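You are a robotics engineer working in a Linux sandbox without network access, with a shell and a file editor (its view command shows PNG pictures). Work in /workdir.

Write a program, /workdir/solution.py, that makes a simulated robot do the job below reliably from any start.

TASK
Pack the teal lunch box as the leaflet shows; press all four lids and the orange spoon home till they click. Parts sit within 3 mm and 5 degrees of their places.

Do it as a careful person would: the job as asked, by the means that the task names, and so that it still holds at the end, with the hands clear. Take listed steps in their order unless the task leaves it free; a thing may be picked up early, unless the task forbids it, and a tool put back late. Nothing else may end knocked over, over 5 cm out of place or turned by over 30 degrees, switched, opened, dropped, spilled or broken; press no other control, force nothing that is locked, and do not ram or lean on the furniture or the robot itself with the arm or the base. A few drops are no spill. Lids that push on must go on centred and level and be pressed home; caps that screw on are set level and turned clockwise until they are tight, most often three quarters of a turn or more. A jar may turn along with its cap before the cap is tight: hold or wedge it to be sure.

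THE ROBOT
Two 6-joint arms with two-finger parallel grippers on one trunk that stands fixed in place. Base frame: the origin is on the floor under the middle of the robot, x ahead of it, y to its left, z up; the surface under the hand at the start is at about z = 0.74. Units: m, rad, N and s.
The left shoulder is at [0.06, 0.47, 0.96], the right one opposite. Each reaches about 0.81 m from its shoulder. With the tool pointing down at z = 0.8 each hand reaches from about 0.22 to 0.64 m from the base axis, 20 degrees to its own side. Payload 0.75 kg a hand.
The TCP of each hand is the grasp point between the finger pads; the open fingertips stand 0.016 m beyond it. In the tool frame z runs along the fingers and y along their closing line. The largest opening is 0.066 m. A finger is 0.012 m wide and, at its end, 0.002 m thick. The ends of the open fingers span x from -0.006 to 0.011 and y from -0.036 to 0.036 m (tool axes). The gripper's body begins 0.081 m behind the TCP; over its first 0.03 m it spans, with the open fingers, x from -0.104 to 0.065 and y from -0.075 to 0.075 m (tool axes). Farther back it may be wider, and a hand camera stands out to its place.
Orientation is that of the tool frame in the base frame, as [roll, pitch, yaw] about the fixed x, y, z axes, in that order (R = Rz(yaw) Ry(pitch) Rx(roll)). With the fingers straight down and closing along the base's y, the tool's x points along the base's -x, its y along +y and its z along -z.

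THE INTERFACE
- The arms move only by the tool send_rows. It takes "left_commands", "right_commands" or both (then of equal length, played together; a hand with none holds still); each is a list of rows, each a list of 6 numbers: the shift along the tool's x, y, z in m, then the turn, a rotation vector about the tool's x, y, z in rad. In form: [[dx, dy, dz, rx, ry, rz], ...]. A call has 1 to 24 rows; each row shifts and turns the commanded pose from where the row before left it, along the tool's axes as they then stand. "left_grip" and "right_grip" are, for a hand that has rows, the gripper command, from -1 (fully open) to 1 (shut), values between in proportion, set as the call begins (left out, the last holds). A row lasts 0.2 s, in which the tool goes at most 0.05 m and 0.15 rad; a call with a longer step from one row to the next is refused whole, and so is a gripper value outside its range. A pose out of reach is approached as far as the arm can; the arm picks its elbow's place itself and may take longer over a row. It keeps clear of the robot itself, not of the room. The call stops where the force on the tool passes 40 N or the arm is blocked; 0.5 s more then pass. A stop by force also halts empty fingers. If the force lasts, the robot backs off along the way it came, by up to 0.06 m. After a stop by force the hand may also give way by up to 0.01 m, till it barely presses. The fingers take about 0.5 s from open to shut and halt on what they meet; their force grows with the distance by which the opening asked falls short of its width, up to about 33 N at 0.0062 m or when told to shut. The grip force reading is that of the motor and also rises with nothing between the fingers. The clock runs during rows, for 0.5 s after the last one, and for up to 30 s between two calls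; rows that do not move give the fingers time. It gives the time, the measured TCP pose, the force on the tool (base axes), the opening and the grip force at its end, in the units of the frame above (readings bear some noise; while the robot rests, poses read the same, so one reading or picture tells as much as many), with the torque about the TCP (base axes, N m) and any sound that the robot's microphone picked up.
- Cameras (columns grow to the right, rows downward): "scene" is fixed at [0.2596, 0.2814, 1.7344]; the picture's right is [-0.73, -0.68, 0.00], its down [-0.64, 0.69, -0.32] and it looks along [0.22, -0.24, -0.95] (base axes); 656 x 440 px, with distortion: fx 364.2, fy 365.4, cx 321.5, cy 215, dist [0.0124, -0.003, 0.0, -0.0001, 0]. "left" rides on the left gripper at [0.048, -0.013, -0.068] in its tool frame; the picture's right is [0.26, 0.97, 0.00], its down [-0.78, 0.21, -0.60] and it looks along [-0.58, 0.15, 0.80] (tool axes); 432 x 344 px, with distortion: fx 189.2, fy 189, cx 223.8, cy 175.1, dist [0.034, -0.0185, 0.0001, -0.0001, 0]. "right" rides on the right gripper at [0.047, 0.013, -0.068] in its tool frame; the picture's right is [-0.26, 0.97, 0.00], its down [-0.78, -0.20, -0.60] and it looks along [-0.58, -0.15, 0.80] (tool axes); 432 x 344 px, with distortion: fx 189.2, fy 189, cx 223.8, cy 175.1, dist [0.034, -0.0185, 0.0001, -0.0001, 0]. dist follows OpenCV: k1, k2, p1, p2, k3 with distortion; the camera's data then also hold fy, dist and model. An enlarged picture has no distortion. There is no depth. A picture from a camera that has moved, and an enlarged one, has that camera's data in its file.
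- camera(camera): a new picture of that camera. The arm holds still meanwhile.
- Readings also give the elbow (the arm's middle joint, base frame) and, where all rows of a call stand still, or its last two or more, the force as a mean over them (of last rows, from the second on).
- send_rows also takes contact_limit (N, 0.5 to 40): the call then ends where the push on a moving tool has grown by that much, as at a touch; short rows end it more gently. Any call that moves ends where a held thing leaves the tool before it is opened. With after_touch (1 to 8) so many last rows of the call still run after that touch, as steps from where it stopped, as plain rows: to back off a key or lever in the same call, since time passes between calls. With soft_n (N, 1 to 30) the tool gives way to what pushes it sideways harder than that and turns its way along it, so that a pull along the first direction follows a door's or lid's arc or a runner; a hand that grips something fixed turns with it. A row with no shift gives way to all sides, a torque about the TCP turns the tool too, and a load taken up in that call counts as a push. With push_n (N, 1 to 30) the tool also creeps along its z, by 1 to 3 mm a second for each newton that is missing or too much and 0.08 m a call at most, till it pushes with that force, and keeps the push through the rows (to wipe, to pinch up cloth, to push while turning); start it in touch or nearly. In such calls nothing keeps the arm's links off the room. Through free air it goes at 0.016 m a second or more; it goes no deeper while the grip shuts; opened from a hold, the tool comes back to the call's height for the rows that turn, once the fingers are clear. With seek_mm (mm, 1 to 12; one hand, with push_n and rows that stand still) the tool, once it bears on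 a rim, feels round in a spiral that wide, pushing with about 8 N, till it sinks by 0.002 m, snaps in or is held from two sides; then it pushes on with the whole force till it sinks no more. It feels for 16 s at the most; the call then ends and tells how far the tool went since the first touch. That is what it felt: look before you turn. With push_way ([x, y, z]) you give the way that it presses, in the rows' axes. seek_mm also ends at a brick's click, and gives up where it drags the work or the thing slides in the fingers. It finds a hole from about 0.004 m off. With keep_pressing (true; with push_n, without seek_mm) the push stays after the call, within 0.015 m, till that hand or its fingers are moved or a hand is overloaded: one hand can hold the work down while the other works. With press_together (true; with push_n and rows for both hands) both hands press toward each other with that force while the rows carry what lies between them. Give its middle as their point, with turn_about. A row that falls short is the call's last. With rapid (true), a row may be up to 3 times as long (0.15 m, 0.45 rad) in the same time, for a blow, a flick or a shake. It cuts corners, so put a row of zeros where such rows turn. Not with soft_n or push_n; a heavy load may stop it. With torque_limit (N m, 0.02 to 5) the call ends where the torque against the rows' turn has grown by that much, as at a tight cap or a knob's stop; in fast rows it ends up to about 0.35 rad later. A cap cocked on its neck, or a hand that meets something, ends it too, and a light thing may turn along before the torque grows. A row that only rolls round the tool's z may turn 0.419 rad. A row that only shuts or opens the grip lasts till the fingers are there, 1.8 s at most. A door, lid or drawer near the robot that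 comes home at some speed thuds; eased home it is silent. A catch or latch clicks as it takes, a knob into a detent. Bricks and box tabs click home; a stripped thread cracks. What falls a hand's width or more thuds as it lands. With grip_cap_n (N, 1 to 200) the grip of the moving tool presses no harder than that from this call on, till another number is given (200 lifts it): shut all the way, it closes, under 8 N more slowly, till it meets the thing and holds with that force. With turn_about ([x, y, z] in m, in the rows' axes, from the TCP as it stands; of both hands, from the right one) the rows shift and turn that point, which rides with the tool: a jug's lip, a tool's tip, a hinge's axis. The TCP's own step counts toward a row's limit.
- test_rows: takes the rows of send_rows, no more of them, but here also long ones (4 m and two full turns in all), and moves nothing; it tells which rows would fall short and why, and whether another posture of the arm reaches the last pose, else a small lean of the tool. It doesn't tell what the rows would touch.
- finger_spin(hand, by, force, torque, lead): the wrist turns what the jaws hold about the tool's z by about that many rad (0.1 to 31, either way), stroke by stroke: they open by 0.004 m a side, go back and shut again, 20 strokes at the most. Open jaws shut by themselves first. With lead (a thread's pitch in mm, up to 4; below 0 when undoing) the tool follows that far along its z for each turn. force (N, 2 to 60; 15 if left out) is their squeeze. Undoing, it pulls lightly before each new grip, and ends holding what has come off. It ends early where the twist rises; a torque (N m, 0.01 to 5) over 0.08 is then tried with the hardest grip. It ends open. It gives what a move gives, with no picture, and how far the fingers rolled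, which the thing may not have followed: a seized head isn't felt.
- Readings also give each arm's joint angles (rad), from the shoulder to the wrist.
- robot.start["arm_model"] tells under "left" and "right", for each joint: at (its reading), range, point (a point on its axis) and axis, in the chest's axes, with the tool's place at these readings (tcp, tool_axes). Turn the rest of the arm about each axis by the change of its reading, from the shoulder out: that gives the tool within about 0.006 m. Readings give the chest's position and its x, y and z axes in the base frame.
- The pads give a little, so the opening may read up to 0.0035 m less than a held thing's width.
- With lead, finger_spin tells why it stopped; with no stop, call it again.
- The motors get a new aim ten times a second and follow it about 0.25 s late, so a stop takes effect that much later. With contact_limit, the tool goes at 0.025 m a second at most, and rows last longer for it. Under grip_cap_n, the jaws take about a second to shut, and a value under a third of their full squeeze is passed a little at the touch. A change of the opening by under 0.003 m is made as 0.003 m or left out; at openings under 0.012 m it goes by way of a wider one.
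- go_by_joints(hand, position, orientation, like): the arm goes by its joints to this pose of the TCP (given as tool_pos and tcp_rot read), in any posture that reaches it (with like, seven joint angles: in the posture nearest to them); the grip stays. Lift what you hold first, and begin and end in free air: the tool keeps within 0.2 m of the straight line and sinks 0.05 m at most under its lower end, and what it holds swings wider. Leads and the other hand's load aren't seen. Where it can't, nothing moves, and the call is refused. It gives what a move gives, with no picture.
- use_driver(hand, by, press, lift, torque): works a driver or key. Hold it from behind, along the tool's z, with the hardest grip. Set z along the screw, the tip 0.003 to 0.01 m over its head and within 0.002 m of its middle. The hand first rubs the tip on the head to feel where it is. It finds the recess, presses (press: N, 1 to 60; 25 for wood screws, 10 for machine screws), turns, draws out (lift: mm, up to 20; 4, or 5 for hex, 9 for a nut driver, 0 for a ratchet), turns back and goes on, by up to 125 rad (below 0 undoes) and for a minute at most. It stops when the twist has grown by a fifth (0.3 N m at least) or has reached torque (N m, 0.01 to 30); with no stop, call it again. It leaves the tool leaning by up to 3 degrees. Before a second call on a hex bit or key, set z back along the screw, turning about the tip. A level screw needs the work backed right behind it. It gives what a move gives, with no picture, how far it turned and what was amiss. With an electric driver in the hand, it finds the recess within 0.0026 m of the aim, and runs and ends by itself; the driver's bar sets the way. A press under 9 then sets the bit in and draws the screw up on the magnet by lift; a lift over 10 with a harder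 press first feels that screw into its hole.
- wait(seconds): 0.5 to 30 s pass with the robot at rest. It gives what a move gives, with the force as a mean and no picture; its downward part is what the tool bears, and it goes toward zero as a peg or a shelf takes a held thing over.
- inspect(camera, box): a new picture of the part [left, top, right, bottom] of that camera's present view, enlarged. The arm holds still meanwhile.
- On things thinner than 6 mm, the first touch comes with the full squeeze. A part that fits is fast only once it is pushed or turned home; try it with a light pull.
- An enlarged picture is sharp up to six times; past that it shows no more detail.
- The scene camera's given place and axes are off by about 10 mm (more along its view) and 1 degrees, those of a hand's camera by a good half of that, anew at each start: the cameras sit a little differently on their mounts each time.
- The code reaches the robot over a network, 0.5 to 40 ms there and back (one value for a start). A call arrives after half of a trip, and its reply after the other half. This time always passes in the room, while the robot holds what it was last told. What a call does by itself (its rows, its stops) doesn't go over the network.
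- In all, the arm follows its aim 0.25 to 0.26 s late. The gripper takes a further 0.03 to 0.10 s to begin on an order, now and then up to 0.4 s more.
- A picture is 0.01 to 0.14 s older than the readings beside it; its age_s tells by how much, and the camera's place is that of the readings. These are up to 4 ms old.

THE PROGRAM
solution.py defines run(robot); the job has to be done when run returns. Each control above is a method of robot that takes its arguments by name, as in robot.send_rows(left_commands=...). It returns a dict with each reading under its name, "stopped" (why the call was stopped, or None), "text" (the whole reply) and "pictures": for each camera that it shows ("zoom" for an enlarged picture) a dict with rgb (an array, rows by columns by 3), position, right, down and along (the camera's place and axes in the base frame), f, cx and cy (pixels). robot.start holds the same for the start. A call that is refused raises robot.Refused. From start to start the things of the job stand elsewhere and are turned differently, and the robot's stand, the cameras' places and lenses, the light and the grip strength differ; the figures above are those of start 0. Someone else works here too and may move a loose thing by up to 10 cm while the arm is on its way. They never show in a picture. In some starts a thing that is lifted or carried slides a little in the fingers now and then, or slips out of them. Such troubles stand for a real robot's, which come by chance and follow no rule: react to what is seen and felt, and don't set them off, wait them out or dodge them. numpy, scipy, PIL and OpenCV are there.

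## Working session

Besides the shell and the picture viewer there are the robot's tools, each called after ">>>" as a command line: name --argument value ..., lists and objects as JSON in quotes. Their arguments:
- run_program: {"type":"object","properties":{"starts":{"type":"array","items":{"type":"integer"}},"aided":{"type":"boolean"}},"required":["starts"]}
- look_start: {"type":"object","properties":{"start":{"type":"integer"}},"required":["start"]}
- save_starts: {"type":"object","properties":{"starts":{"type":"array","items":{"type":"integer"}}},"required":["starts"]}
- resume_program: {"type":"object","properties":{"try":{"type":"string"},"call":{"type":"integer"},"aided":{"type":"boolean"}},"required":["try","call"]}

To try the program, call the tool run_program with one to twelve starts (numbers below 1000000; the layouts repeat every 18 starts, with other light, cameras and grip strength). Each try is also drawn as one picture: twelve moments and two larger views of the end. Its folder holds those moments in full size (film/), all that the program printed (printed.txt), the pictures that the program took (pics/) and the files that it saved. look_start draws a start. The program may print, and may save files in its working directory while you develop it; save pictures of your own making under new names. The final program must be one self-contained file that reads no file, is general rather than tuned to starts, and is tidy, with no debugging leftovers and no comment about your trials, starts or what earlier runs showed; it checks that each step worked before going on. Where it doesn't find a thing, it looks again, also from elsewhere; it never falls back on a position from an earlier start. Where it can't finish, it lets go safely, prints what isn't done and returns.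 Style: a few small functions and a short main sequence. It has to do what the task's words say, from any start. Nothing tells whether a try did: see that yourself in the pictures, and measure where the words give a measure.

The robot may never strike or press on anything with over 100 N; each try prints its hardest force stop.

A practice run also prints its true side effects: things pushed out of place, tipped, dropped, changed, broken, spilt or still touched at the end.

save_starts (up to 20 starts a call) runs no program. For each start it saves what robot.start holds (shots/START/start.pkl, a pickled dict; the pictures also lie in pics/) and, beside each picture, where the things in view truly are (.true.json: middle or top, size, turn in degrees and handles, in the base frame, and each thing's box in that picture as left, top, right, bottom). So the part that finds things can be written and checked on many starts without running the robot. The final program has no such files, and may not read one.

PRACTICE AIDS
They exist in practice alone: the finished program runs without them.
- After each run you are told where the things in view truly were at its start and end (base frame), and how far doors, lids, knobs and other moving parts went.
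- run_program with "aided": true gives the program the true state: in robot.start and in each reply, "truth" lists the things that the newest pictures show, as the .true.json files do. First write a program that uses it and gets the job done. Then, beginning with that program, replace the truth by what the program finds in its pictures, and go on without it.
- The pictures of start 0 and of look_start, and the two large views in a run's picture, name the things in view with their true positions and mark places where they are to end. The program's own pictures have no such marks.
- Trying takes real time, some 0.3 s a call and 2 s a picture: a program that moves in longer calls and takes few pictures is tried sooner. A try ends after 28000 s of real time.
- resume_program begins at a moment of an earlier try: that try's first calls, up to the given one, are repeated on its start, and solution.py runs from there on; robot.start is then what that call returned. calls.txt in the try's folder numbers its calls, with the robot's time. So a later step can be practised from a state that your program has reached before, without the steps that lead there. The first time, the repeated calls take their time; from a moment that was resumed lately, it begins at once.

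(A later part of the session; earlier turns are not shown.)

```bash
cd /workdir && cat dev/e_mishap.py && cat mk && cat dev/rec.py | head -120
```

```text
def main(R):
    g = globals(); rng = np.random.default_rng(int(abs(R.start['left_tool_pos'][0]) * 1e4 + abs(R.start['right_tool_pos'][1]) * 1e7))
    bench = Bench(R); jobs = list_jobs(bench); survey(bench, jobs)
    real, seen = g['deliver'], {}
    def deliver2(b, job):
        if job not in jobs or not job.soft: return real(b, job)
        n = seen[job] = seen.get(job, 0) + 1; k = jobs.index(job); hand = job.hand
        if k == 11 and n == 1:
            say('FAULT tip ice')
            tip = apply(hand.tool.pose, TIP); s = rng.choice((-1, 1))
            hand.go(about(tip, turn(hand.tool.pose[:3, 0] * s * 33 * DEG)) @ hand.tool.pose)
            hand.grip(WIDE_OPEN); hand.grip(WIDE_OPEN)
            raise Trouble('slipped (made)')
        if n > 1 + (k == 11): return real(b, job)
        if k in (9, 10) and rng.random() < 0.5:
            off = at(rng.uniform(-3, 3), rng.uniform(-2, 8) * (1 if k == 9 else -0.5), 0, rng.uniform(-3, 3))
            say('FAULT drop', off[:2, 3] / MM, yaw_of(off) / DEG)
            watch(b, b.other(hand))
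            hover = job.place @ off @ choose_seat(b, job)[0] @ inv(job.thing.local)
            travel(b, hand, above(b, hand, hover, 25 * MM, 32 * MM)); check_load(b, job)
            goal = above(b, hand, hover, 6 * MM, 6 * MM)
            hand.approach(raised(goal, 12 * MM), goal, goal, apply(job.thing.local, job.thing.middle), 2 * MM)
            hand.grip(WIDE_OPEN)
            raise Trouble('slipped (made)')
        off = {9: at(rng.uniform(-3, 3), rng.uniform(3, 7), 0, rng.uniform(-3, 3)), 10: at(rng.uniform(-3.5, 3.5), -rng.uniform(2, 5), 0, rng.uniform(-3, 3)),
               11: at(rng.choice((-1, 1)) * rng.uniform(3, 5), rng.uniform(-2, 2)), 12: at(*(rng.uniform(3.5, 6) * about_z(rng.uniform(0, 7))[:2, 0]))}[k]
        say('FAULT offset', off[:2, 3] / MM, yaw_of(off) / DEG)
        real(b, replace(job, seat=job.seat @ off))
    g['deliver'] = deliver2
    todo = jobs[:3] + jobs[9:13]
    for number, job in enumerate(todo):
        R.tag = job.thing.name
        try: pack(bench, job, todo[number + 1:])
        except Trouble as t:
            say('GIVEUP', t)
            if job.hand.load: set_down(bench, job)
    for hand in bench.hands: watch(bench, hand)
    bench.adjust(snap([bench.overhead], bench.box))
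#!/bin/bash
# mk dev/x.py : solution.py = sources + recorder + experiment
cd /workdir; cat src/*.py dev/rec.py "$@" > solution.py; python3 -m py_compile solution.py


import pickle, time, os, traceback
np.set_printoptions(precision=2, suppress=True, linewidth=220)
LOG = open('log.txt', 'w'); U = spread(1, 1, 1, 1, 1, 1); TAP = None; T0 = time.time()
import builtins
def say(*a): builtins.print(f'[{len(TAP.log)} {TAP.time:.0f} {time.time() - T0:.0f}]', *a, file=LOG, flush=True)
class Tap:
    """records every call"""
    def __init__(s, robot):
        s.r = robot; s.start = robot.start; s.Refused = robot.Refused; s.log = [('start', {}, dict(robot.start), None)]; s.tag = None; s.truth = {}; s.time = 0; s.limit = 2600; s.seen = {}; s.see(robot.start)
    def see(s, r):
        if r.get('truth'): s.truth = r['truth']; s.seen.update({x['name']: [x] for x in s.truth})
    def __getattr__(s, name):
        def f(**kw):
            if s.time > s.limit: raise TimeoutError
            r = getattr(s.r, name)(**kw); s.log.append((name, kw, r, s.tag)); s.see(r); s.time = r.get('time', s.time)
            odd = {k: v for k, v in r.items() if v is not None and ('out of reach' in k or not k.startswith(('left', 'right', 'chest'))) and 'times;' not in k and 'allow a turn' not in k and 'so far' not in k and k not in ('text', 'truth', 'pictures', 'time')}
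            if odd or any(w in r.get('text', '') for w in ('click', 'thud', 'sound', 'heard')): say('   !!', odd, [l for l in r['text'].split('\n') if any(w in l for w in ('click', 'thud', 'sound', 'heard'))])
            return r
        return f
    def save(s): pickle.dump(s.log, open('log.pkl', 'wb'))
def overlay(P, bodies, scene, k=2, reach=2, gamma=0.75):
    im = (255 * (np.clip(P.rgb, 0, 255) / 255) ** gamma).astype(np.uint8)
    im = cv2.resize(im, None, fx=k, fy=k, interpolation=cv2.INTER_CUBIC)
    for l in trace(P, bodies, scene, fine=True):
        e, c = find_edges(P, l, reach); j = (np.abs(e) + 99 * (c == 0)).argmin(1); m, c = e[np.arange(len(j)), j], c[np.arange(len(j)), j]; px = P.project(apply(l.body.pose, l.points))[0]
        for u, mm, cc in zip(px, m, c):
            col = (0, 255, 0) if cc > 0 and abs(mm) < 0.6 else (255, 255, 0) if cc > 0 and abs(mm) < 1.3 else (255, 0, 0) if cc > 0 else (255, 0, 255)
            cv2.circle(im, tuple(np.round(((u + .5) * k - .5) * 8).astype(int)), 9, col, -1, cv2.LINE_AA, 3)
    return im
def short(n): return ''.join(w[:3] for w in n.split())
def state(b):
    fr = b.kit + [f for h in (*b.hands, b.overhead) for f in (h.tool, h.camera)]
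    return dict(frames=[(f.local.copy(), fr.index(f.parent) if f.parent else None, f.found) for f in fr], names=[t.name for t in b.kit], over=b.overhead.doubt,
                hands=[dict(bias=h.bias.copy(), memories=h.memories[-1:], doubt=h.doubt, q=h.q.copy(), width=h.width, load=b.kit.index(h.load) if h.load else None, arm=h.forearm.local, trim=h.trim.copy(), command=h.command.copy()) for h in b.hands])
STATES = []
def versus(b, thing, host):
    """map and truth: thing in the host's frame"""
    def true(t):
        c = [x for x in TAP.truth if x['name'] == t.name] or getattr(TAP, 'seen', {}).get(t.name) if t is host else [x for x in TAP.truth if x['name'] == t.name]
        if not c: return None
        x = min(c, key=lambda x: norm(t.pose[:2, 3] - SHIFT[0] - x['centre'][:2])); return flat(*x['centre'], x['yaw'] * DEG)
    SHIFT = [np.zeros(2)]; h = true(host)
    if h is None: return ''
    SHIFT[0] = host.pose[:2, 3] - h[:2, 3]; a = true(thing)
    if a is None or h is None: return ''
    m = inv(h) @ a
    c = lambda t: pose((t.points.min(0) + t.points.max(0)) / 2); e = inv(host.pose @ c(host)) @ thing.pose @ c(thing)
    return f'true {m[:3, 3] / MM} yaw {yaw_of(m) / DEG:.0f} tilt {[x.get("tilt") for x in TAP.truth if x["name"] == thing.name]} map-true {(e - m)[:3, 3] / MM}'
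def spy():
    g = globals(); adjust = Bench.adjust
    def adjust2(b, pictures, focus=None, loose=(), fixed=()):
        before = {h: h.tool.local for h in pictures}; n = len(TAP.log); STATES.append((n, TAP.tag, [h.side for h in pictures], focus and b.kit.index(focus), {b.kit.index(k): v for k, v in dict(loose).items()}, state(b)))
        M = adjust(b, pictures, focus, loose, fixed)
        say('  look', *[f'{h.side[0]} {offset(before[h], h.tool.local) / U}' for h in pictures], ' '.join(f'{short(t.name)}:{m.share:.2f}/{m.count}' for t, m in M.items() if m.count > 9))
        for h, P in pictures.items():
            cv2.imwrite(f'v{n:04d}{h.side[0]}.jpg', overlay(P, b.things() + h.fingers, b.scene())[..., ::-1])
            if h.load: say('    in hand', h.load.local[:3, 3] / MM, Rotation.from_matrix(h.load.local[:3, :3]).as_euler('xyz') / DEG, ' in box', offset(np.eye(4), inv(b.box.pose) @ h.load.pose) / U, versus(b, h.load, b.box))
        return M
    Bench.adjust = adjust2
    swoop = Arm.swoop
    def swoop2(h, top, goal, spot, wrist):
        n = len(TAP.log); swoop(h, top, goal, spot, wrist); say('  swoop', len(TAP.log) - n, offset(goal @ pose(spot), h.read @ pose(spot)) / U, 'dq', (h.q[3:] - wrist) * 1000)
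    tv = g['travel']
    def tv2(b, h, goal):
        r = h.reading(goal); tv(b, h, goal); say('  swoop travel', h.side[0], offset(r, h.read) / U)
    g['travel'] = tv2
    Arm.swoop = swoop2
    lower = Hand.lower
    def lower2(h, spot, *goals, **k):
        ok = lower(h, spot, *goals, **k); say('  lower', ok, offset(goals[-1] @ pose(spot), h.tool.pose @ pose(spot)) / U); return ok
    Hand.lower = lower2
    press = Arm.press
    def press2(h, *a, **k):
        r = h.read; n = len(TAP.log); ok = press(h, *a, **k); say('  press', offset(r, h.read) / U, ' '.join('%.1f:%.0f%s' % ((x[2][h.side + '_tool_pos'][2] - r[2, 3]) / MM, x[2][h.side + '_force'][2], '*' * bool(x[2].get('heard'))) for x in TAP.log[n:])); return ok
    Arm.press = press2
    wr = Hand.wriggle
    def wr2(h, spot, goal, sway):
        wr(h, spot, goal, sway); say('  wriggle', offset(goal @ pose(spot), h.tool.pose @ pose(spot)) / U)
    Hand.wriggle = wr2
    slid = Bench.has_slid
    def slid2(b, h, P):
        l = h.load.local; r = slid(b, h, P)
        if r: say('SLID', offset(l, h.load.local) / U)
        return r
    Bench.has_slid = slid2
    g['print'] = lambda *a: say('TROUBLE', *a)
    cs = g['check_seat']
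    def cs2(b, job):
        try: cs(b, job)
        finally: say('END', job.thing.name, np.array(job.misfit()) / U[[0, 0, 3]], 'done' * bool(job.done), versus(b, job.thing, b.box))
    g['check_seat'] = cs2
    grip = Hand.grip
    def grip2(h, w, *a):
        grip(h, w, *a); say(f'  grip {h.side[0]} {w / MM:.1f} -> {h.width / MM:.1f}', TAP.log[-1][2][h.side + '_grip_force'])
    Hand.grip = grip2
    def traced(name, show):
        f = g[name]
        def f2(*a, **k):
            say(name, *[x.thing.name if isinstance(x, Job) else getattr(x, 'name', getattr(x, 'side', '')) for x in a[1:]]); t = time.process_time()
            r = f(*a, **k)
            if show: say(' ', name, '->', show(r, *a), f'cpu {time.process_time() - t:.1f}')
            return r
        g[name] = f2
    def eul(m): return f'{apply(m, TIP) / MM} {Rotation.from_matrix(m[:3, :3] @ about_y(np.pi)).as_euler("yxz") / DEG}'
    for name, show in dict(seek=lambda r, *a: r, find_again=None, tamp=None, nudge=None, turn_over=None, set_down=None, choose_turn=lambda r, b, job: (job.thing.tipped, (r[0].seat @ r[1])[:2, 3] / MM, round(yaw_of(r[0].place @ r[1]) / DEG)), choose_pinch=lambda r, b, job: (eul(inv(b.box.pose) @ r[0]), (apply(r[1], TIP) - apply(r[0], TIP)) @ b.box.pose[:3, :3] / MM, round(r[2] / MM, 1)), look_down=lambda r, b, t, *a: (t.found, round(t.clarity, 2), t.tipped, offset(np.eye(4), inv(b.box.pose) @ t.pose) / U), put_back=None, fetch=None, deliver=None, take_stock=None, choose_grip=lambda r, *a: (eul(r[0]), eul(r[1])[-16:]), choose_seat=lambda r, *a: (round(yaw_of(r[0]) / DEG), round(r[1] / MM, 1)),
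                           choose_stand=lambda r, b, *a: (b.box.pose[:2, 3] / MM, round(yaw_of(b.box.pose) / DEG), r and (r[0].side, eul(r[1]), r[3][:2, 3] / MM, round(yaw_of(r[3]) / DEG)))).items():
        if name in g: traced(name, show)
real_run = globals().get('run')
def main(R):
    g = globals(); pk = g['pack']
    def pk2(b, job, rest): R.tag = job.thing.name; return pk(b, job, rest)
    g['pack'] = pk2
    real_run(R)
def run(robot):
    global TAP
    TAP = Tap(robot); spy()
    try: main(TAP)
    except Exception: say(traceback.format_exc())
```

```bash
cd /workdir && cat src/40_arm.py
```

```text
# ---------------------------------------------------------------- arms and hands

FAST, GENTLE, SLOW = 0.2, 0.06, 0.025  # m/s
TIP = np.array([3.8, 0, 16]) * MM  # the point between the fingertips
WIDE_OPEN = 65.9 * MM
ARM_JOINTS = np.array([1, 1, 1, 0, 0, 0])
WRIST_BAND = 0.009  # the wrist moves in jerks of about this size
UNFIT = 40  # a plan that costs this much can't be carried out


class Link:
    """The robot's controls, with a count of the clicks that it has heard."""

    def __init__(self, robot):
        self.robot, self.start, self.clicks = robot, robot.start, 0

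    def call(self, control, **arguments):
        try:
            reply = getattr(self.robot, control)(**arguments)
        except self.robot.Refused as refusal:
            raise Trouble(f"the robot refused: {refusal}") from refusal
        self.clicks += any(sound in str(reply.get("heard")) for sound in ("snap", "click"))
        return reply


class Arm:
    """Kinematics of one arm, and moves that allow for the sag and the friction of its joints. Poses are as read."""

    STIFFNESS = np.array([43, 230, 180, 12, 60, 10])
    SAG = np.array([0, 46, 19, 100, 90, 0]) * 1e-3  # how far the weight turns each joint, for each metre of its lever
    FRICTION = np.array([4.7, 0, 9.5, 5, 4.5, 5]) * 1e-3  # how far each joint trails its aim; the shoulder by a share of its sag
    TRIM = np.array([14, 22, 36, 16, 16, 16]) * 1e-3  # how much may be learnt on top of these

    def __init__(self, robot, side):
        self.robot, self.side, self.sign = robot, side, 1 if side == "right" else -1
        model = robot.start["arm_model"][side]
        shoulder, elbow, wrist = np.array(model["point"])[[1, 3, 5]]
        self.shoulder = shoulder + robot.start["chest position"]
        self.upper, self.fore, self.length = norm(elbow - shoulder), norm(wrist - elbow), norm(model["tcp"] - wrist)
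        self.bend = np.arctan2(norm((elbow - shoulder)[:2]), (elbow - shoulder)[2]) - model["at"][1]
        self.limits = np.delete(model["range"], 2, axis=0).T
        self.trim = np.zeros((2, 6))
        self.note(robot.start)
        self.command = self.read

    def note(self, reply):
        """Takes the joint angles from both kinds of reading."""
        joints = np.delete(reply[self.side + "_joint angles"], 2)
        tool = pose(reply[self.side + "_tool_pos"], Rotation.from_euler("xyz", reply[self.side + "_tcp_rot"]).as_matrix())
        weights = np.repeat([3, 0.6], 3)
        slopes = self.jacobian(joints) * weights[:, None]
        self.q = joints + np.linalg.solve(slopes.T @ slopes + np.eye(6), slopes.T @ (weights * offset(self.forward(joints), tool)))
        self.read, self.width = self.forward(self.q), reply[self.side + "_grip_width"]

    def forward(self, q):
        base = about_z(self.sign * q[0])
        upper, fore = base @ about_y(q[1] + self.bend), base @ about_y(q[1] + q[2])
        tool = fore @ about_z(self.sign * q[3]) @ about_y(q[4]) @ about_z(self.sign * q[5])
        return pose(self.shoulder + self.upper * upper[:, 2] + self.fore * fore[:, 2] + self.length * tool[:, 2], tool)

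    def jacobian(self, q, spot=(0, 0, 0)):
        """How a spot on the tool shifts and turns with each joint."""
        here, *near = (self.forward(q + step) @ pose(spot) for step in 1e-5 * np.eye(7, 6, -1))
        return np.array([offset(here, there) for there in near]).T / 1e-5

    def solve(self, tool):
        """Joint angles for a tool pose, with the arm stretched toward it if it is too far."""
        to_wrist = tool[:3, 3] - self.length * tool[:3, 2] - self.shoulder
        heading, distance = np.arctan2(to_wrist[1], to_wrist[0]), norm(to_wrist)
        slope = np.arctan2(norm(to_wrist[:2]), to_wrist[2])
        upper, fore = (np.arccos(min((a * a + distance ** 2 - b * b) / (2 * a * distance), 1))
                       for a, b in ((self.upper, self.fore), (self.fore, self.upper)))
        m = (about_z(heading) @ about_y(slope + fore)).T @ tool[:3, :3]
        return np.array([self.sign * heading, slope - upper - self.bend, upper + fore + self.bend,
                         self.sign * np.arctan2(m[1, 2], m[0, 2]), np.arccos(min(m[2, 2], 1)),
                         self.sign * np.arctan2(m[2, 1], -m[2, 0])])

    def slack(self, q):
        """How far the joints stay from their ends, from a stretched arm and from a straight wrist."""
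        return min((q - self.limits[0]).min(), (self.limits[1] - q).min(), (q[2] - self.bend - 0.12) / 2, q[4] - 0.15)

    def nearest(self, tool, bend=-np.inf):
        """Joint angles for a tool pose, which is drawn in as far as it is out of reach and raised till the wrist has a bend."""
        inward = pose(0.002 * (self.shoulder - tool[:3, 3]) * (1, 1, 0))
        for _ in range(150):
            q = self.solve(tool)
            too_far = q[1] > self.limits[1, 1] - 0.015 or q[2] < self.bend + 0.14
            if not too_far and q[4] * np.cos(q[3]) > bend:
                break
            tool = inward @ tool if too_far else raised(tool, 2 * MM)
        return q

    def way(self, start, goal, speed):
        """Joint angles, row by row, for a straight way on which the tool turns about the vertical as its wrist allows."""
        shift, change = goal[:3, 3] - start[:3, 3], goal[:3, :3] @ start[:3, :3].T
        short, bend = yaw_of(change), min(0.35, *(q[4] * np.cos(q[3]) for q in map(self.nearest, (start, goal)))) - 0.03
        tilt, ways = Rotation.from_matrix(about_z(-short) @ change).as_rotvec(), []
        for spin in (short, short - np.copysign(2 * np.pi, short))[:1 + (abs(short) > 0.05)]:
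            count = int(max(norm(shift), 0.3 * (abs(spin) + norm(tilt))) / (0.2 * speed)) + 1
            steps = np.r_[0.5, np.ones(count - 1), 0.5] if speed > SLOW else np.ones(count)
            ways.append([self.nearest(pose(start[:3, 3] + s * shift, about_z(s * spin) @ turn(s * tilt) @ start[:3, :3]), bend)
                         for s in np.cumsum(steps) / count])
        return min(ways, key=lambda way: np.abs(np.diff([self.solve(start)] + way, axis=0)).sum())

    def send(self, aims, **options):
        """Commands these joint angles, row by row."""
        rows = []
        for aim in aims:
            step = offset(self.command, self.forward(np.clip(aim, self.limits[0] + 0.004, self.limits[1] - 0.004)))
            parts = int(max(norm(step[:3]) / 0.049, norm(step[3:]) / 0.148)) + 1
            for _ in range(parts):
                rows.append((step.reshape(2, 3) @ self.command[:3, :3] / parts).ravel().tolist())
                self.command = moved(self.command, step / parts)
        for first in range(0, len(rows), 24):
            reply = self.robot.call("send_rows", **{self.side + "_commands": rows[first:first + 24]}, **options)
            self.note(reply)
            if reply["stopped"] or "out of reach" in reply["text"]:
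                self.restart()
                raise Trouble(f"the {self.side} arm fell short: {reply['stopped'] or 'out of reach'}")

    def restart(self):
        """Commands a known pose that keeps the tool where it is, with the arm in its usual posture: the sum of many rows drifts."""
        q, self.command = self.solve(self.read), self.read
        aim = self.forward(np.clip(q + self.leads(q).mean(0), self.limits[0] + 0.01, self.limits[1] - 0.01))
        goal = {"position": aim[:3, 3].tolist(), "orientation": Rotation.from_matrix(aim[:3, :3]).as_euler("xyz").tolist()}
        with suppress(Trouble):
            self.note(self.robot.call("go_by_joints", hand=self.side, like=np.insert(q, 2, 0).tolist(), **goal))
            self.command = aim

    def leads(self, q):
        """By how much its aim has to lead each joint against weight and friction: as it falls, and as it rises."""
        sag = self.SAG * self.jacobian(q, (-0.01, 0, -0.1))[2]
        return sag + np.outer((-1, 1), self.FRICTION + (0, 0.6 * abs(sag[1]), 0, 0, 0, 0)) + self.trim

    def aims(self, way):
        """For each step of a way, aims that lead the joints by what they need to turn in that sense; and the last senses.

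        Where the shoulder or the elbow turns back in a slow move, its friction is first taken up gently.
        """
        steps, aim, last, sense = [], self.solve(self.command), self.q, np.zeros(6)
        for q in way:
            step = (q - last) * (np.abs(q - last) > 0.001)
            sense = np.where(step != 0, np.sign(step), sense)
            lead = np.choose(sense > 0, self.leads(q))
            slack = np.where(sense != 0, last + lead - aim, 0)
            gently = np.abs(slack[1:3]).max() > 0.014 and np.abs(step[:3]).max() < 0.025
            steps.append([aim + share * slack for share in (0.4, 0.75, 1) if gently] + [np.where(sense != 0, q + lead, aim)])
            aim, last = steps[-1][-1], last + step
        return steps, sense

    def steady(self, way, spot, wrist, band):
        """The way of a spot on the tool, with a wrist that keeps its angles while they are within band of the right ones."""
        slopes, steadied = self.jacobian(way[-1], spot)[:3, :3], []
        for q in way:
            wrist = np.clip(wrist, q[3:] - band, q[3:] + band)
            arm, place = q[:3], apply(self.forward(q), spot)
            for _ in range(3):
                arm = arm + np.linalg.solve(slopes, place - apply(self.forward(np.r_[arm, wrist]), spot))
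                arm[2] = max(arm[2], self.bend + 0.1)
            steadied.append(np.r_[arm, wrist])
        return np.array(steadied)

    def swoop(self, top, goal, spot, wrist):
        """Comes down from top to goal with the wrist at these angles, and learns the other joints' leads from how it ends."""
        descent = [self.nearest(top)] + self.way(top, goal, SLOW)
        for _ in range(3):
            wrong = np.abs(wrist - self.q[3:]) > WRIST_BAND
            if wrong.any() or norm((apply(self.read, spot) - apply(top, spot))[:2]) > 4 * MM:
                way = self.way(self.read, top, GENTLE)
                way.append(self.steady(descent[:1], spot, np.where(wrong, wrist, self.q[3:]), np.inf)[0])
                self.follow(np.vstack([self.steady(way[:-1], spot, self.q[3:], 0.06), way[-1]]), learn=np.r_[0, 0, 0, wrong])
        ascent, descent = (self.steady(way, spot, self.q[3:], np.inf) for way in (self.way(self.read, top, GENTLE), descent))
        way = np.vstack([ascent, descent[[0, 0, 0]], descent])
        if abs(descent[-1, 0] - self.q[0]) < 0.0006:
            way[:, 0] = self.q[0]
        else:
            way[len(ascent):, 0] = descent[-1, 0]
            way[len(ascent):len(ascent) + 3, 0] -= (0.014, 0.014, 0.007)
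        self.follow(way, learn=ARM_JOINTS)

    def follow(self, way, learn=0):
        """Goes along a way. The joints to learn adapt their leads to how they end."""
        steps, sense = self.aims(way)
        self.send(sum(steps, []) + steps[-1][-1:])
        change = 0.7 * learn * np.clip(way[-1] - self.q, -self.TRIM / 2, self.TRIM / 2) * np.array([sense < 0, sense > 0])
        change[:, 1:3] = change[:, 1:3].sum(0)  # the arm's weight shifts both leads of the shoulder and the elbow alike
        self.trim = np.clip(self.trim + change, -self.TRIM, self.TRIM)

    def relax(self):
        """Takes all strain off the tool where it stands."""
        self.send(np.linspace(self.solve(self.command), self.q + self.leads(self.q).mean(0), 4)[1:])

    def press(self, force, spot):
        """Presses down with a spot on the tool, harder and harder, till something clicks or gives way."""
        lag = -self.jacobian(self.q, spot)[2] / self.STIFFNESS
        start, clicks, height = self.q + self.leads(self.q).mean(0), self.robot.clicks, apply(self.read, spot)[2]
        try:
            for newtons in np.arange(4, force + 1, 4):
                self.send([start + (newtons - 2) * lag, start + newtons * lag])
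                if self.robot.clicks > clicks or apply(self.read, spot)[2] < height - 18 * MM:
                    break
        except Trouble:
            pass  # the robot's own limit on force has ended the push
        self.relax()


class Eye:
    """A camera on a tool, whose pose in the map is in some doubt, from 0 to 1."""

    def mount(self, robot, side, tool):
        self.robot, self.side, self.lens, self.load = robot, side, robot.start["pictures"][side], None
        axes = Rotation.from_matrix(np.transpose([self.lens[key] for key in ("right", "down", "along")])).as_matrix()
        place = pose(self.lens["position"], axes)
        self.tool = tool or Frame(place)
        self.camera = Frame(inv(self.tool.pose) @ place, self.tool)

    def picture(self, points=None):
        """A picture of the whole view, or of the part of it that shows these points."""
        whole = Picture(self.lens, self.camera)
        size, middle = whole.size, whole.size / 2
        if points is not None:
            pixels = np.clip(whole.project(points)[0], 0, size)
            size = size * np.clip(((np.ptp(pixels, axis=0) + 10 + 24 * self.doubt) / size).max(), 0.25, 1)
            middle = np.clip((pixels.min(0) + pixels.max(0)) / 2, size / 2, whole.size - size / 2)
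        box = np.round(np.r_[middle - size / 2, middle + size / 2]).astype(int).tolist()
        return Picture(self.robot.call("inspect", camera=self.side, box=box)["pictures"]["zoom"], self.camera)


class Overhead(Eye):
    """The fixed camera above the table."""

    def __init__(self, robot):
        self.mount(robot, "scene", None)
        self.doubt, self.fingers = 1, []

    def spread(self):
        return spread(4, 4, 12, 0.25, 0.25, 0.8) * (0.2 + self.doubt)

    def trust(self, doubt):
        self.doubt = doubt


class Hand(Arm, Eye):
    """An arm with its gripper and camera. Poses are those of the map: the bias is what the readings lack."""

    OPENINGS = (0, 4, 15.8, 33.1, 50, 65.9), (1, 0.9, 0.5, 0, -0.5, -1)
    CAMERA_SIDES = np.array([(60, 25, -90), (60, -25, -90)]) * MM
    PLATFORM_EDGE = np.array([0.177, 0, 0.855])  # the camera stays ahead of it or above it

    def __init__(self, robot, side):
        self.memories, self.tool = [(np.eye(4), np.zeros(6), 1.0)], Frame(np.eye(4))  # readings with their bias and its doubt
        self.fingers, self.palm = [Body("finger", finger_shape(way)) for way in (1, -1)], Body("palm", palm_shape())
        self.parts = self.fingers + [self.palm]
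        self.edges = [np.vstack([piece.edges(spacing) for piece in part.pieces])
                      for part, spacing in zip(self.parts, (4 * MM, 4 * MM, 12 * MM))]
        for part in self.parts:
            part.parent = self.tool
        self.forearm = Body("forearm", forearm_shape())
        super().__init__(robot, side)
        self.mount(robot, side, self.tool)

    def note(self, reply):
        super().note(reply)
        self.bias, self.doubt = self.recall(self.read)
        self.tool.local = moved(self.read, self.bias)
        for finger, way in zip(self.fingers, (1, -1)):
            finger.local = pose((0, way * self.width / 2, 0))
        axes = about_z(self.sign * self.q[0]) @ about_y(self.q[1] + self.q[2] + np.pi)
        self.forearm.local = pose(apply(self.tool.pose, (0, 0, -self.length)), axes)

    def recall(self, tool):
        """The bias that was seen nearest to a tool pose, and the doubt in it."""
        readings, biases, doubts = map(np.array, zip(*self.memories))
        doubts += 4 * norm((readings - tool)[:, :3, 3], axis=1) + 0.5 * norm((readings - tool)[:, :3, :3], axis=(1, 2))
        return biases[doubts.argmin()], min(doubts.min(), 1)

    def spread(self):
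        """How far off the tool's pose may be."""
        return spread(8, 8, 8, 1.8, 1.8, 1.8) * (0.12 + self.doubt)

    def trust(self, doubt):
        """Takes the tool's fitted pose as true, with some doubt left. What was seen before counts for less."""
        self.bias, self.doubt = offset(self.read, self.tool.local), doubt
        self.memories = [(read, bias, max(old, 0.4, doubt) + 0.002) for read, bias, old in self.memories]
        self.memories.append((self.read, self.bias, doubt))

    def reading(self, tool):
        return moved(tool, -self.recall(moved(tool, -self.bias))[0])

    def hull(self, width=None):
        """Points all over the gripper and its load, in the tool's axes."""
        half = (0, (self.width if width is None else width) / 2, 0)
        parts = [self.edges[0] + half, self.edges[1] - half, self.edges[2]]
        if self.load and width is None:
            parts += [apply(self.load.local, piece.edges(4 * MM)) for piece in self.load.pieces if piece.planes is not None]
        return np.vstack(parts)

    def strain(self, tools, fine=True):
        """What it costs to take each of these tool poses: little, unless the arm is stretched, the wrist straight or wound up,
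        or the camera close to the robot's platform. For fine work, a stretched arm counts for more.
        """
        tools = pose(-self.bias[:3]) @ tools
        to_wrist = tools[..., :3, 3] - self.length * tools[..., :3, 2] - self.shoulder
        distance, span = norm(to_wrist[..., :2], axis=-1), norm(to_wrist, axis=-1)
        roll, lean = ((to_wrist[..., :2] * tools[..., :2, axis]).sum(-1) / distance for axis in (0, 2))
        roll /= norm(tools[..., :2, 0], axis=-1)
        fore = np.arccos(np.minimum((self.fore ** 2 + span ** 2 - self.upper ** 2) / (2 * self.fore * span), 1))
        bend = np.arctan2(-lean, -tools[..., 2, 2]) + np.pi - np.arctan2(distance, to_wrist[..., 2]) - fore
        room = (apply_each(tools, self.CAMERA_SIDES) - self.PLATFORM_EDGE)[..., ::2].max(-1).min(-1)
        excesses = (distance - 0.535) / 0.025, (distance - 0.566) / 0.006 * fine, (0.5 - bend) / 0.1, (0.025 - room) / 0.007
        unfit = (distance > 0.59) | (roll > 0.85) | (bend < 0.2) | (room < 0.004)
        return (np.maximum(excesses, 0) ** 2).sum(0) + 0.3 * (1 + roll) + UNFIT * unfit

    def route(self, goals, speed):
        stops = [self.read] + [self.reading(goal) for goal in goals]
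        return [self.way(start, goal, speed) for start, goal in zip(stops, stops[1:])]

    def go(self, *goals, speed=GENTLE):
        self.follow(sum(self.route(goals, speed), []))

    def approach(self, top, goal, onward, spot, play):
        """Comes down on goal the same slow way again and again, till a spot on the tool ends within play of its place.

        The wrist is already set for the onward pose, so that it need not move on the way there.
        """
        for _ in range(4):
            self.swoop(self.reading(top), self.reading(goal), spot, self.nearest(self.reading(onward))[3:])
            if self.miss(goal, spot) < play:
                break
        if self.miss(goal, spot) > 7 * MM:
            raise BadHold(f"the {self.side} hand does not get to where it should")

    def miss(self, goal, spot):
        """How far a spot on the tool lies from where it would with the tool at goal. Height counts for less."""
        return norm((apply(self.tool.pose, spot) - apply(goal, spot)) * (1, 1, 0.3))

    def lower(self, spot, *goals, urge=3 * MM):
        """Brings a spot on the tool down through the goals in short stages. Tells whether nothing held it up.

        Where the tool falls behind, its aim is led by up to urge.
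        """
        stages = [stage for way in self.route(goals, SLOW) for stage in np.array_split(way, (len(way) + 1) // 2)]
        still = np.abs(stages[-1][-1] - self.q)[3:].max() < 3.5 * WRIST_BAND
        way = self.steady(np.vstack(stages), spot, self.q[3:], np.inf if still else 1.5 * WRIST_BAND)
        way[:, 0] = np.where(np.maximum.accumulate(np.abs(way[:, 0] - self.q[0])) < 0.002, self.q[0], way[:, 0])
        steps, slopes, trim = self.aims(way)[0], self.jacobian(way[-1], spot)[:3, :3], np.zeros(3)
        for stage in stages:
            self.send([aim + np.r_[np.linalg.solve(slopes, trim), 0, 0, 0] for _ in stage for aim in steps.pop(0)])
            miss = apply(self.forward(stage[-1]), spot) - apply(self.read, spot)
            if miss[2] < -5 * MM:
                return False
            trim = np.clip(trim + 0.6 * miss, -urge, urge)
        return True

    def wriggle(self, spot, goal, sway):
        """Takes a spot on the tool a short way down, while the arm's turn and the wrist's bend sway it to and fro."""
        way = self.steady(np.linspace(self.q, self.nearest(self.reading(goal)), 21)[1:], spot, self.q[3:], np.inf)
        swing = np.linalg.solve(self.jacobian(self.q, spot)[:2, [0, 4]], sway[:2])
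        way[:, [0, 4]] += np.outer(np.sin(np.arange(1, 21) * np.pi / 4), swing)
        self.follow(way)

    def shift(self, goal, spot):
        """Takes a spot on the tool a short way, with a still wrist."""
        self.follow(self.steady(self.route([goal], SLOW)[0], spot, self.q[3:], np.inf))

    def holds(self, width):
        return max(width - 5 * MM, 0.9 * MM) < self.width < width + 4 * MM

    def grip(self, width, squeeze=200):
        order = float(np.interp(width / MM, *self.OPENINGS))
        self.send([self.solve(self.command)] * (3 if squeeze > 8 else 9), grip_cap_n=squeeze, **{self.side + "_grip": order})

    def view(self, spot, distance, elevation, aside=0):
        """The tool pose from which the camera sees spot clear of the fingers, drawn toward the shoulder if need be."""
        x, y, _ = spot - self.shoulder
        eye = spot - distance * about_z(np.arctan2(y, x) + aside * DEG) @ about_y(elevation * DEG)[:, 0]
        for _ in range(30):
            x, y, z = spot - eye
            rotation = about_z(np.arctan2(y, x)) @ about_y(np.pi / 2 + np.arctan2(-z, np.hypot(x, y)) + 17 * DEG)
            tool = pose(eye - rotation @ self.camera.local[:3, 3], rotation)
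            if self.slack(self.solve(self.reading(tool))) > 0.15:
                break
            eye = eye + 0.04 * (self.shoulder + (0.2, 0, 0.15) - eye)
        return tool

    def find_mount(self):
        """Finds from the empty fingers how the camera sits on the gripper. Tells whether they showed well enough."""
        picture = self.picture()
        guess, lines = Guess({self.camera: spread(5, 5, 5, 0.4, 0.4, 0.4)}), trace(picture, self.fingers, self.parts, spacing=2)
        shifts, _ = best_shifts([(picture, lines, 1)], grid([15 * MM] * 3, 1.2 * MM), 3)
        self.camera.local = pose(-shifts[0] @ self.tool.pose[:3, :3]) @ self.camera.local
        found = min(match.share for match in fit([picture], self.fingers, self.parts, guess).values()) > 0.55
        if not found:
            guess.undo()
        return found
```

```bash
cd /workdir && cat dev/w.py && cat src/50_bench.py && ls runs | tail -30
```

```text
# offline helpers on top of the real sources
import sys, glob, pickle, time, json, os
sys.path.insert(0, '/workdir/dev')
from sheet import load, pic, mosaic, sheet
for f in sorted(glob.glob('/workdir/src/*.py')): exec(compile(open(f).read(), f, 'exec'))
exec(open('/workdir/dev/rec.py').read().replace("open('log.txt', 'w')", "sys.stdout").replace('def run(', 'def run_('))
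def given(p): return pose(p['position'], Rotation.from_matrix(np.array([p['right'], p['down'], p['along']]).T).as_matrix())
draw = overlay
def ms(M): return ' '.join(f'{short(b.name)}:{m.share:.2f}/{m.count}' for b, m in M.items() if m.count)
def eul(m): return f'{apply(m, TIP) / MM} {Rotation.from_matrix(m[:3, :3] @ about_y(np.pi)).as_euler("yxz") / DEG}'
def true_bench(s):
    """a bench with the map filled from the truth of a saved start"""
    class F: start = pickle.load(open(f'/workdir/shots/{s}/start.pkl', 'rb'))
    tr = json.load(open(glob.glob(f'/workdir/shots/{s}/pics/*scene.true.json')[0])); tr = tr if isinstance(tr, list) else tr.get('things', tr)
    b = Bench(F); jobs = list_jobs(b); tr = list(tr)
    for t in b.kit[:]:
        x = next(x for x in tr if x['name'] == t.name); tr.remove(x)
        t.local = flat(*x['centre'][:2], TABLE + .004 * (t is not b.box), x['yaw'] * DEG); t.found = True
    tray = b.add('tray', tray_shape(268, 'dark'), 180); tray.local = jobs[0].thing.local @ at(0, -83, -4)
    board = b.add('board', tray_shape(228, 'wood'), 180)
    pots = np.mean([j.thing.pose[:3, 3] for j in jobs[3:6]], 0); P = sorted((j.thing.pose[:2, 3] for j in jobs[3:6]), key=lambda p: p[1]); y = np.arctan2(*(P[2] - P[0])[::-1]) + np.pi
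    board.local = flat(*pots[:2], TABLE, y) @ at(0, -133)
    for t, w, i in ((tray, 268, -1), (board, 228, 1)):
        t.found = True; u = b.add('surroundings', surroundings_shape(w, i)); u.parent, u.found = t, True
    b.trays = [board, tray]
    return b, jobs
class Replay:
    """the looks of a run, with the map as it stood before each"""
    def __init__(s, run):
        s.L = pickle.load(open(f'/workdir/runs/{run}/log.pkl', 'rb')); s.S = pickle.load(open(f'/workdir/runs/{run}/states.pkl', 'rb'))
    def at(s, n, which=0):
        global TAP
        e = [x for x in s.S if x[0] == n][which]; st = e[-1]
        class F: start = s.L[0][2]
        b = Bench(F); jobs = list_jobs(b)
        for nm in st['names'][len(b.kit):]:
            if nm == 'surroundings': b.add(nm, surroundings_shape(*((228, 1) if b.kit[-1].name == 'board' else (268, -1))))
            else: b.add(nm, tray_shape(*((228, 'wood') if nm == 'board' else (268, 'dark'))), 180)
        fr = b.kit + [f for h in (*b.hands, b.overhead) for f in (h.tool, h.camera)]; b.overhead.doubt = st.get('over', 1); b.trays = [t for t in b.kit if t.name in ('board', 'tray')]
        for h, d in zip(b.hands, st['hands']):
            h.__dict__.update(d); h.load = b.kit[d['load']] if d['load'] is not None else None; h.read = h.forward(h.q); h.forearm.local = d.get('arm', h.forearm.local)
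            for f, w in zip(h.fingers, (1, -1)): f.local = pose((0, w * h.width / 2, 0))
        for f, (l, p, fo) in zip(fr, st['frames']): f.local, f.parent, f.found = l, fr[p] if p is not None else None, fo
        P = {}
        for side in e[2]:
            h = getattr(b, side.replace('scene', 'overhead')); r = [x[2] for x in s.L[:n] if x[0] == 'inspect' and x[1]['camera'] == side][-1]; P[h] = Picture(r['pictures']['zoom'], h.camera)
        class T: truth = ([x[2]['truth'] for x in s.L[:n] if x[2].get('truth')] or [[]])[-1]; log = []; time = 0
        TAP = T
        focus = b.kit[e[3]] if len(e) > 5 and e[3] is not None else None
        return b, jobs, P, focus, {b.kit[k]: v for k, v in e[-2].items()}
def views(b, P, k=2): return [overlay(p, b.things() + h.fingers, b.scene(), k) for h, p in P.items()]
def save(ims, cols=2):
    w = min(864, 1728 // cols); ims = [cv2.resize(i, (w, w * 688 // 864), interpolation=cv2.INTER_AREA) for i in ims]
    while len(ims) % cols: ims.append(ims[0] * 0)
    cv2.imwrite('/workdir/pics/a.png', np.vstack([np.hstack(ims[i:i + cols]) for i in range(0, len(ims), cols)])[..., ::-1])
def track(run, lo, hi, side, spot=TIP, frame=None):
    """the read pose after each call, against the first, in the box's axes"""
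    R = Replay(run); n = max(x[0] for x in R.S if x[0] <= lo); b = R.at(n, -1)[0]; h = getattr(b, side); A = b.box.pose[:3, :3]; first = None
    if h.load is not None and spot is TIP: spot = apply(h.load.local, h.load.middle)
    for i in range(lo - 1, hi):
        nm, kw, r, _ = R.L[i]
        if side + '_tool_pos' not in r: continue
        Arm.note(h, r); m = h.read @ pose(spot)
        if first is None: first = m; q0 = h.q
        o = offset(first, m); print(i + 1, nm[:4], len(kw.get(side + '_commands', [])), o[:3] @ A / MM, o[3:] @ A / DEG, 'dq', np.round((h.q - q0) * 1000).astype(int), 'F', np.array(r[side + '_force']) @ A, round(r[side + '_grip_width'] / MM, 1), r.get('heard') or '')
def follow(run, lo, hi, side, name, near=None):
    """the true pose of a thing in the box after each call, beside the read fingertips"""
    L = pickle.load(open(f'/workdir/runs/{run}/log.pkl', 'rb')); first = None; box = None
    for i in range(hi):
        nm, kw, r, _ = L[i]; T = r.get('truth') or []
        box = next((x for x in T if x['name'] == 'teal lunch box'), box)
        if i < lo - 1 or nm != 'send_rows': continue
        B = flat(*box['centre'][:2], TABLE, box['yaw'] * DEG); A = B[:3, :3]
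        tip = apply(pose(r[side + '_tool_pos'], Rotation.from_euler('xyz', r[side + '_tcp_rot']).as_matrix()), TIP)
        if first is None: first = tip
        c = sorted((x for x in T if x['name'] == name), key=lambda x: norm(tip[:2] - x['centre'][:2]))[:1]
        print(i + 1, len(kw.get(side + '_commands', [])), 'tip', (tip - first) @ A / MM, 'w %.1f' % (r[side + '_grip_width'] / MM), 'F', np.array(r[side + '_force']) @ A, *[f"thing {apply(inv(B), x['centre']) / MM} {x['yaw'] - box['yaw']:.0f} t{x.get('tilt')}" for x in c], 'box', box['centre'][:2])
def joints(run, lo, hi, side):
    """commanded and read joints, call by call"""
    R = Replay(run); e = max((x for x in R.S if x[0] <= lo), key=lambda x: x[0]); n = e[0]; b = R.at(n, -1)[0]; h = getattr(b, side); cmd = h.command; q0 = h.q; print('trim', (h.trim * 1000).round().astype(int).tolist(), 'q', q0)
    for i in range(n, hi):
        nm, kw, r, _ = R.L[i]
        if side + '_commands' not in kw: continue
        for row in kw[side + '_commands']: cmd = cmd @ pose(row[:3], turn(row[3:]))
        Arm.note(h, r)
        if i >= lo - 1: print(i + 1, len(kw[side + '_commands']), 'aim', np.round((h.solve(cmd) - q0) * 1000).astype(int), 'q', np.round((h.q - q0) * 1000).astype(int), 'aim-q', np.round((h.solve(cmd) - h.q) * 1000).astype(int), apply(h.read, TIP) / MM)


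# ---------------------------------------------------------------- the map

PACKED, STANDING = spread(1, 1, 0, 0, 0, 0.5), spread(2.5, 2.5, 0, 0, 0, 1)
ASTRAY, ROUGH = spread(4, 4, 0, 0, 0, 3), spread(8, 8, 0, 0, 0, 5)
FIXED = np.zeros(6)
HELD, RELEASED = spread(1.5, 0.7, 1.5, 1, 2, 1), spread(2, 2, 2, 2, 2, 3)


class Relief:
    """How high the bodies, each widened by margin, stand around a spot."""

    CELL, SIZE = 0.5 * MM, 1500

    def __init__(self, bodies, middle, margin):
        self.corner, self.heights = middle[:2] - self.CELL * self.SIZE / 2, np.full((self.SIZE, self.SIZE), TABLE, np.float32)
        slices = []
        for points in (apply(body.pose, piece.points) for body in bodies for piece in body.pieces if piece.planes is not None):
            slices += [points[points[:, 2] > level - 0.6 * MM] for level in np.unique(points[:, 2].round(3))]
        for points in sorted(slices, key=lambda points: points[:, 2].min()):
            hull = cv2.convexHull(self.cells(points))
            cv2.fillConvexPoly(self.heights, hull, float(points[:, 2].min()))
            cv2.polylines(self.heights, [hull], True, float(points[:, 2].min()), max(1, round(2 * margin / self.CELL)))

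    def cells(self, points):
        return np.round((points[..., :2] - self.corner) / self.CELL).astype(np.int32)

    def at(self, points):
        cells = self.cells(points).clip(0, self.SIZE - 1)
        return self.heights[cells[..., 1], cells[..., 0]]

    def depth(self, poses, points):
        """For each pose, how far it would have to rise for all its points to be free."""
        world = apply_each(poses, points)
        return (self.at(world) - world[..., 2]).max(-1)


class Bench:
    """The two hands, and the map of the things that they have found."""

    def __init__(self, robot):
        self.robot = Link(robot)
        self.hands = self.left, self.right = Hand(self.robot, "left"), Hand(self.robot, "right")
        self.overhead = Overhead(self.robot)
        self.kit, self.trays = [], []
        self.box, self.lid = self.add("teal lunch box", box_shape(), ends=2), self.add("lunch box lid", box_lid_shape(), ends=2)
        self.box.local = flat(0.45, 0.03, TABLE)  # where the search for it begins

    def add(self, *details, **more):
        self.kit.append(Body(*details, **more))
        return self.kit[-1]

    def other(self, hand):
        return self.left if hand is self.right else self.right

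    def things(self):
        return [thing for thing in self.kit if all(frame.found for frame in thing.chain())]

    def family(self, thing):
        """A thing and all that it carries."""
        return [other for other in self.kit if thing in other.chain()]

    def standing(self, but=None):
        """The things that no hand holds, without one of them and what it carries."""
        return [thing for thing in self.things() if not {but, self.left.tool, self.right.tool} & set(thing.chain())]

    def scene(self):
        return self.things() + [part for hand in self.hands for part in hand.parts + [hand.forearm]]

    def align(self, eye, pictures, marks):
        """Shifts a tool's pose to where its picture of the marks, and the others' pictures of its load, roughly fit."""
        own = pictures[eye]
        sights = [(own, trace(own, marks, self.scene()), -1)]
        others = [picture for picture in pictures.values() if eye.load and picture is not own]
        sights += [(other, trace(other, [eye.load], self.scene()), 1) for other in others]
        depths = [own.project(apply(line.body.pose, line.points))[1] for _, lines, _ in sights for line in lines]
        if depths:
            depth, (shift, tilt) = np.median(np.concatenate(depths)), 2.4 * eye.spread()[[0, 3]]
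            across, step = np.hypot(shift, tilt * depth), 3 * depth / own.f
            shifts = grid((across, across, shift), (step, step, 0.02 * depth)) @ eye.camera.pose[:3, :3].T
            eye.tool.local = pose(best_shifts(sights, shifts, 3, across / 2.4)[0][0]) @ eye.tool.local

    def nudged(self, thing, picture, place):
        """A place for a standing thing, shifted by up to a finger's width to where the thing roughly fits a picture."""
        before, thing.local = thing.local, place
        lines = trace(picture, self.family(thing), self.scene())
        if lines:
            step = max(1.5 * picture.project(thing.pose[:3, 3])[1] / picture.f, 0.8 * MM)
            shift = best_shifts([(picture, lines, 1)], grid((12 * MM, 12 * MM, 0), step), 2.5, 7 * MM)[0][0]
            place = place @ inv(thing.pose) @ pose(shift) @ thing.pose
        thing.local = before
        return place

    def adjust(self, pictures, focus=None, loose=(), fixed=()):
        """Fits the map and the cameras to pictures, given by eye. The loose things come with the doubt in their poses."""
        things, eyes = self.things(), sorted((eye for eye in pictures if eye not in fixed), key=lambda eye: bool(eye.load))
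        marks = [thing for thing in self.standing() if not focus or focus.chain()[-1] in thing.chain()]
        loose = {**{eye.load: HELD for eye in eyes if eye.load}, **({focus: ASTRAY + focus.askew} if focus else {}), **dict(loose)}
        guess = Guess({**{thing: PACKED if thing.parent else STANDING for thing in things}, **loose,
                       **{thing: FIXED for thing in things if thing in fixed}, **{eye.tool: eye.spread() for eye in eyes}})
        bodies, results = things + [finger for eye in eyes if eye.load for finger in eye.fingers], []
        for twist in (0, 1.3, -1.3):
            guess.undo()
            for eye in eyes:
                eye.tool.local = moved(eye.tool.local, twist * eye.spread() * np.r_[0, 0, 0, eye.tool.pose[:3, 2]])
                self.align(eye, pictures, marks)
                if focus and focus not in fixed and eye is eyes[0] and twist >= 0:
                    focus.local = self.nudged(focus, pictures[eye], focus.local)
            matches = fit(pictures.values(), bodies, self.scene(), guess, ((24, 3), (10, 2), (5, 1), (2, 0)))
            whole = total(matches, {*marks, *loose})
            results.append((total(matches, things).merit - 1.5 * surprise(guess.offsets()), whole, matches, guess.present()))
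            if whole.share > 0.8:
                break
        _, whole, matches, poses = max(results, key=lambda result: result[0])
        if whole.all_hits < 12 or whole.share < 0.38:
            guess.undo()
            return {thing: Match() for thing in things}
        guess.restore(poses)
        for thing, before in zip(things, guess.poses):
            match = total(matches, self.family(thing))
            if match.share < (0.25 if thing in loose else 0.6 + 3 / (match.count + 1)):
                thing.local = before
        for eye in eyes:
            eye.trust(np.clip(2.4 - 3.3 * whole.share, 0, 0.6))
        return matches

    def vacant(self, thing, spots):
        """Those of the spots where nothing else stands, nor a twin close by, at the height of what is there."""
        others = self.standing(but=thing)
        spots = np.c_[spots[:, :2], Relief(others, spots.mean(0), 5 * MM).at(spots)]
        for twin in [other for other in others if other.name == thing.name]:
            spots = spots[norm(spots - twin.pose[:3, 3], axis=1) > 25 * MM]
        return spots[spots[:, 2] < TABLE + 6 * MM]

    def candidates(self, thing, picture, middle, reach):
        """The few poses, upright and within reach of middle, in which a thing's outline lies best on a picture."""
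        step = max(2.5 * MM, 2.2 * picture.project(middle)[1] / picture.f)
        spots = self.vacant(thing, middle[:2] + grid((reach, reach), step))
        spots, family = spots[picture.contains(picture.project(spots)[0])], self.family(thing)
        trials, chosen, before = [], [], thing.local
        for yaw in np.arange(0, thing.period / thing.ends, 1.5 * step / thing.radius) if len(spots) else ():
            thing.local = flat(*middle, yaw)
            lines = trace(picture, [body for body in family if body is thing or body.radius > 0.1], family, spacing=3, crop=False)
            shifts, scores = best_shifts([(picture, lines, 1)], spots - middle, 2.5)
            trials += [(score, flat(*(middle + shift), yaw)) for shift, score in zip(shifts[:60], scores)]
        for score, thing.local in sorted(trials, key=lambda trial: -trial[0])[:600]:
            if score > 0.2 and len(chosen) < 12 and all(norm((thing.local - other)[:3, 3]) > 12 * MM for _, other in chosen):
                chosen.append((score + 0.15 * tint(picture, thing), thing.local))
        thing.local, chosen = before, sorted(chosen, key=lambda trial: -trial[0])[:4]
        return [place @ at(yaw=180 * end) for _, place in chosen for end in range(thing.ends)]

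    def choose(self, thing, pictures, places, doubt=ROUGH, least=0.55, lead=0):
        """Puts a thing into the map at that one of the places where it fits pictures best; the first has a lead.

        Gives the number of that place, from 1, or 0 if the thing has less than the least share of hits there.
        """
        results, family, before = [], self.family(thing), (thing.local, thing.found)
        thing.found = True
        for number, thing.local in enumerate(places, 1):
            guess = Guess({thing: doubt, **{eye.tool: eye.spread() for eye in pictures}})
            match = total(fit(pictures.values(), family, self.scene(), guess), family)
            colour = np.mean([tint(picture, thing) for picture in pictures.values()])
            results.append((match.merit + 6 * colour + lead * (number == 1), match.share + 0.1 * colour, number, guess.present()))
            guess.undo()
        _, thing.clarity, number, poses = max(results, key=lambda result: result[0], default=(0, 0, 0, ()))
        if thing.clarity < least:
            thing.local, thing.found = before
            return 0
        guess.restore(poses)
        return number

    def tell_apart(self, pair, picture):
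        """Lets two things that look alike trade places in the map, if a picture fits better that way."""
        before, places, merits = Guess(dict.fromkeys(pair, FIXED)), [thing.pose for thing in pair], []
        for order in (places, places[::-1]):
            for thing, place in zip(pair, order):
                thing.local = self.nudged(thing, picture, thing.local @ inv(thing.pose) @ place)
            merits.append(total(fit([picture], pair, self.scene(), Guess(dict.fromkeys(pair, ASTRAY))), pair).merit)
        if merits[1] < merits[0] + 4:
            before.undo()

    def has_slid(self, hand, pictures):
        """Tells whether a load has slid or swung between the fingers, and if so follows it in the map."""
        thing, before, axes, trials = hand.load, hand.load.local, hand.tool.pose[:3, :3], []
        shifts = grid((21 * MM, 0, 21 * MM), 1.5 * MM) @ axes.T
        for swing in range(-24, 25, 6):
            thing.local = about(TIP, about_y(swing * DEG)) @ before
            sights = [(picture, trace(picture, [thing], self.scene()), 1) for picture in pictures.values()]
            best, scores = best_shifts(sights, shifts, 2.5, 20 * MM)
            trials.append((scores[0] - abs(swing) / 400, pose(best[0] @ axes) @ thing.local))
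        thing.local, trials = before, sorted(trials, key=lambda trial: -trial[0])
        guess = Guess(dict.fromkeys([thing] + [eye.tool for eye in pictures], FIXED))
        slid = self.choose(thing, pictures, [before] + [place for _, place in trials[:3]], HELD, 0.4, lead=22) > 1
        if slid and norm(apply(thing.local, thing.points) - apply(before, thing.points), axis=1).max() > 3.5 * MM:
            return True
        guess.undo()
        return False
040_start154
040_start155
040_start156
040_start157
040_start158
040_start159
041_start148
041_start149
041_start150
041_start151
041_start152
041_start153
041_start154
041_start155
041_start156
041_start157
041_start158
041_start159
042_start148
042_start149
042_start150
042_start151
042_start152
042_start153
042_start154
042_start155
042_start156
042_start157
042_start158
042_start159
```

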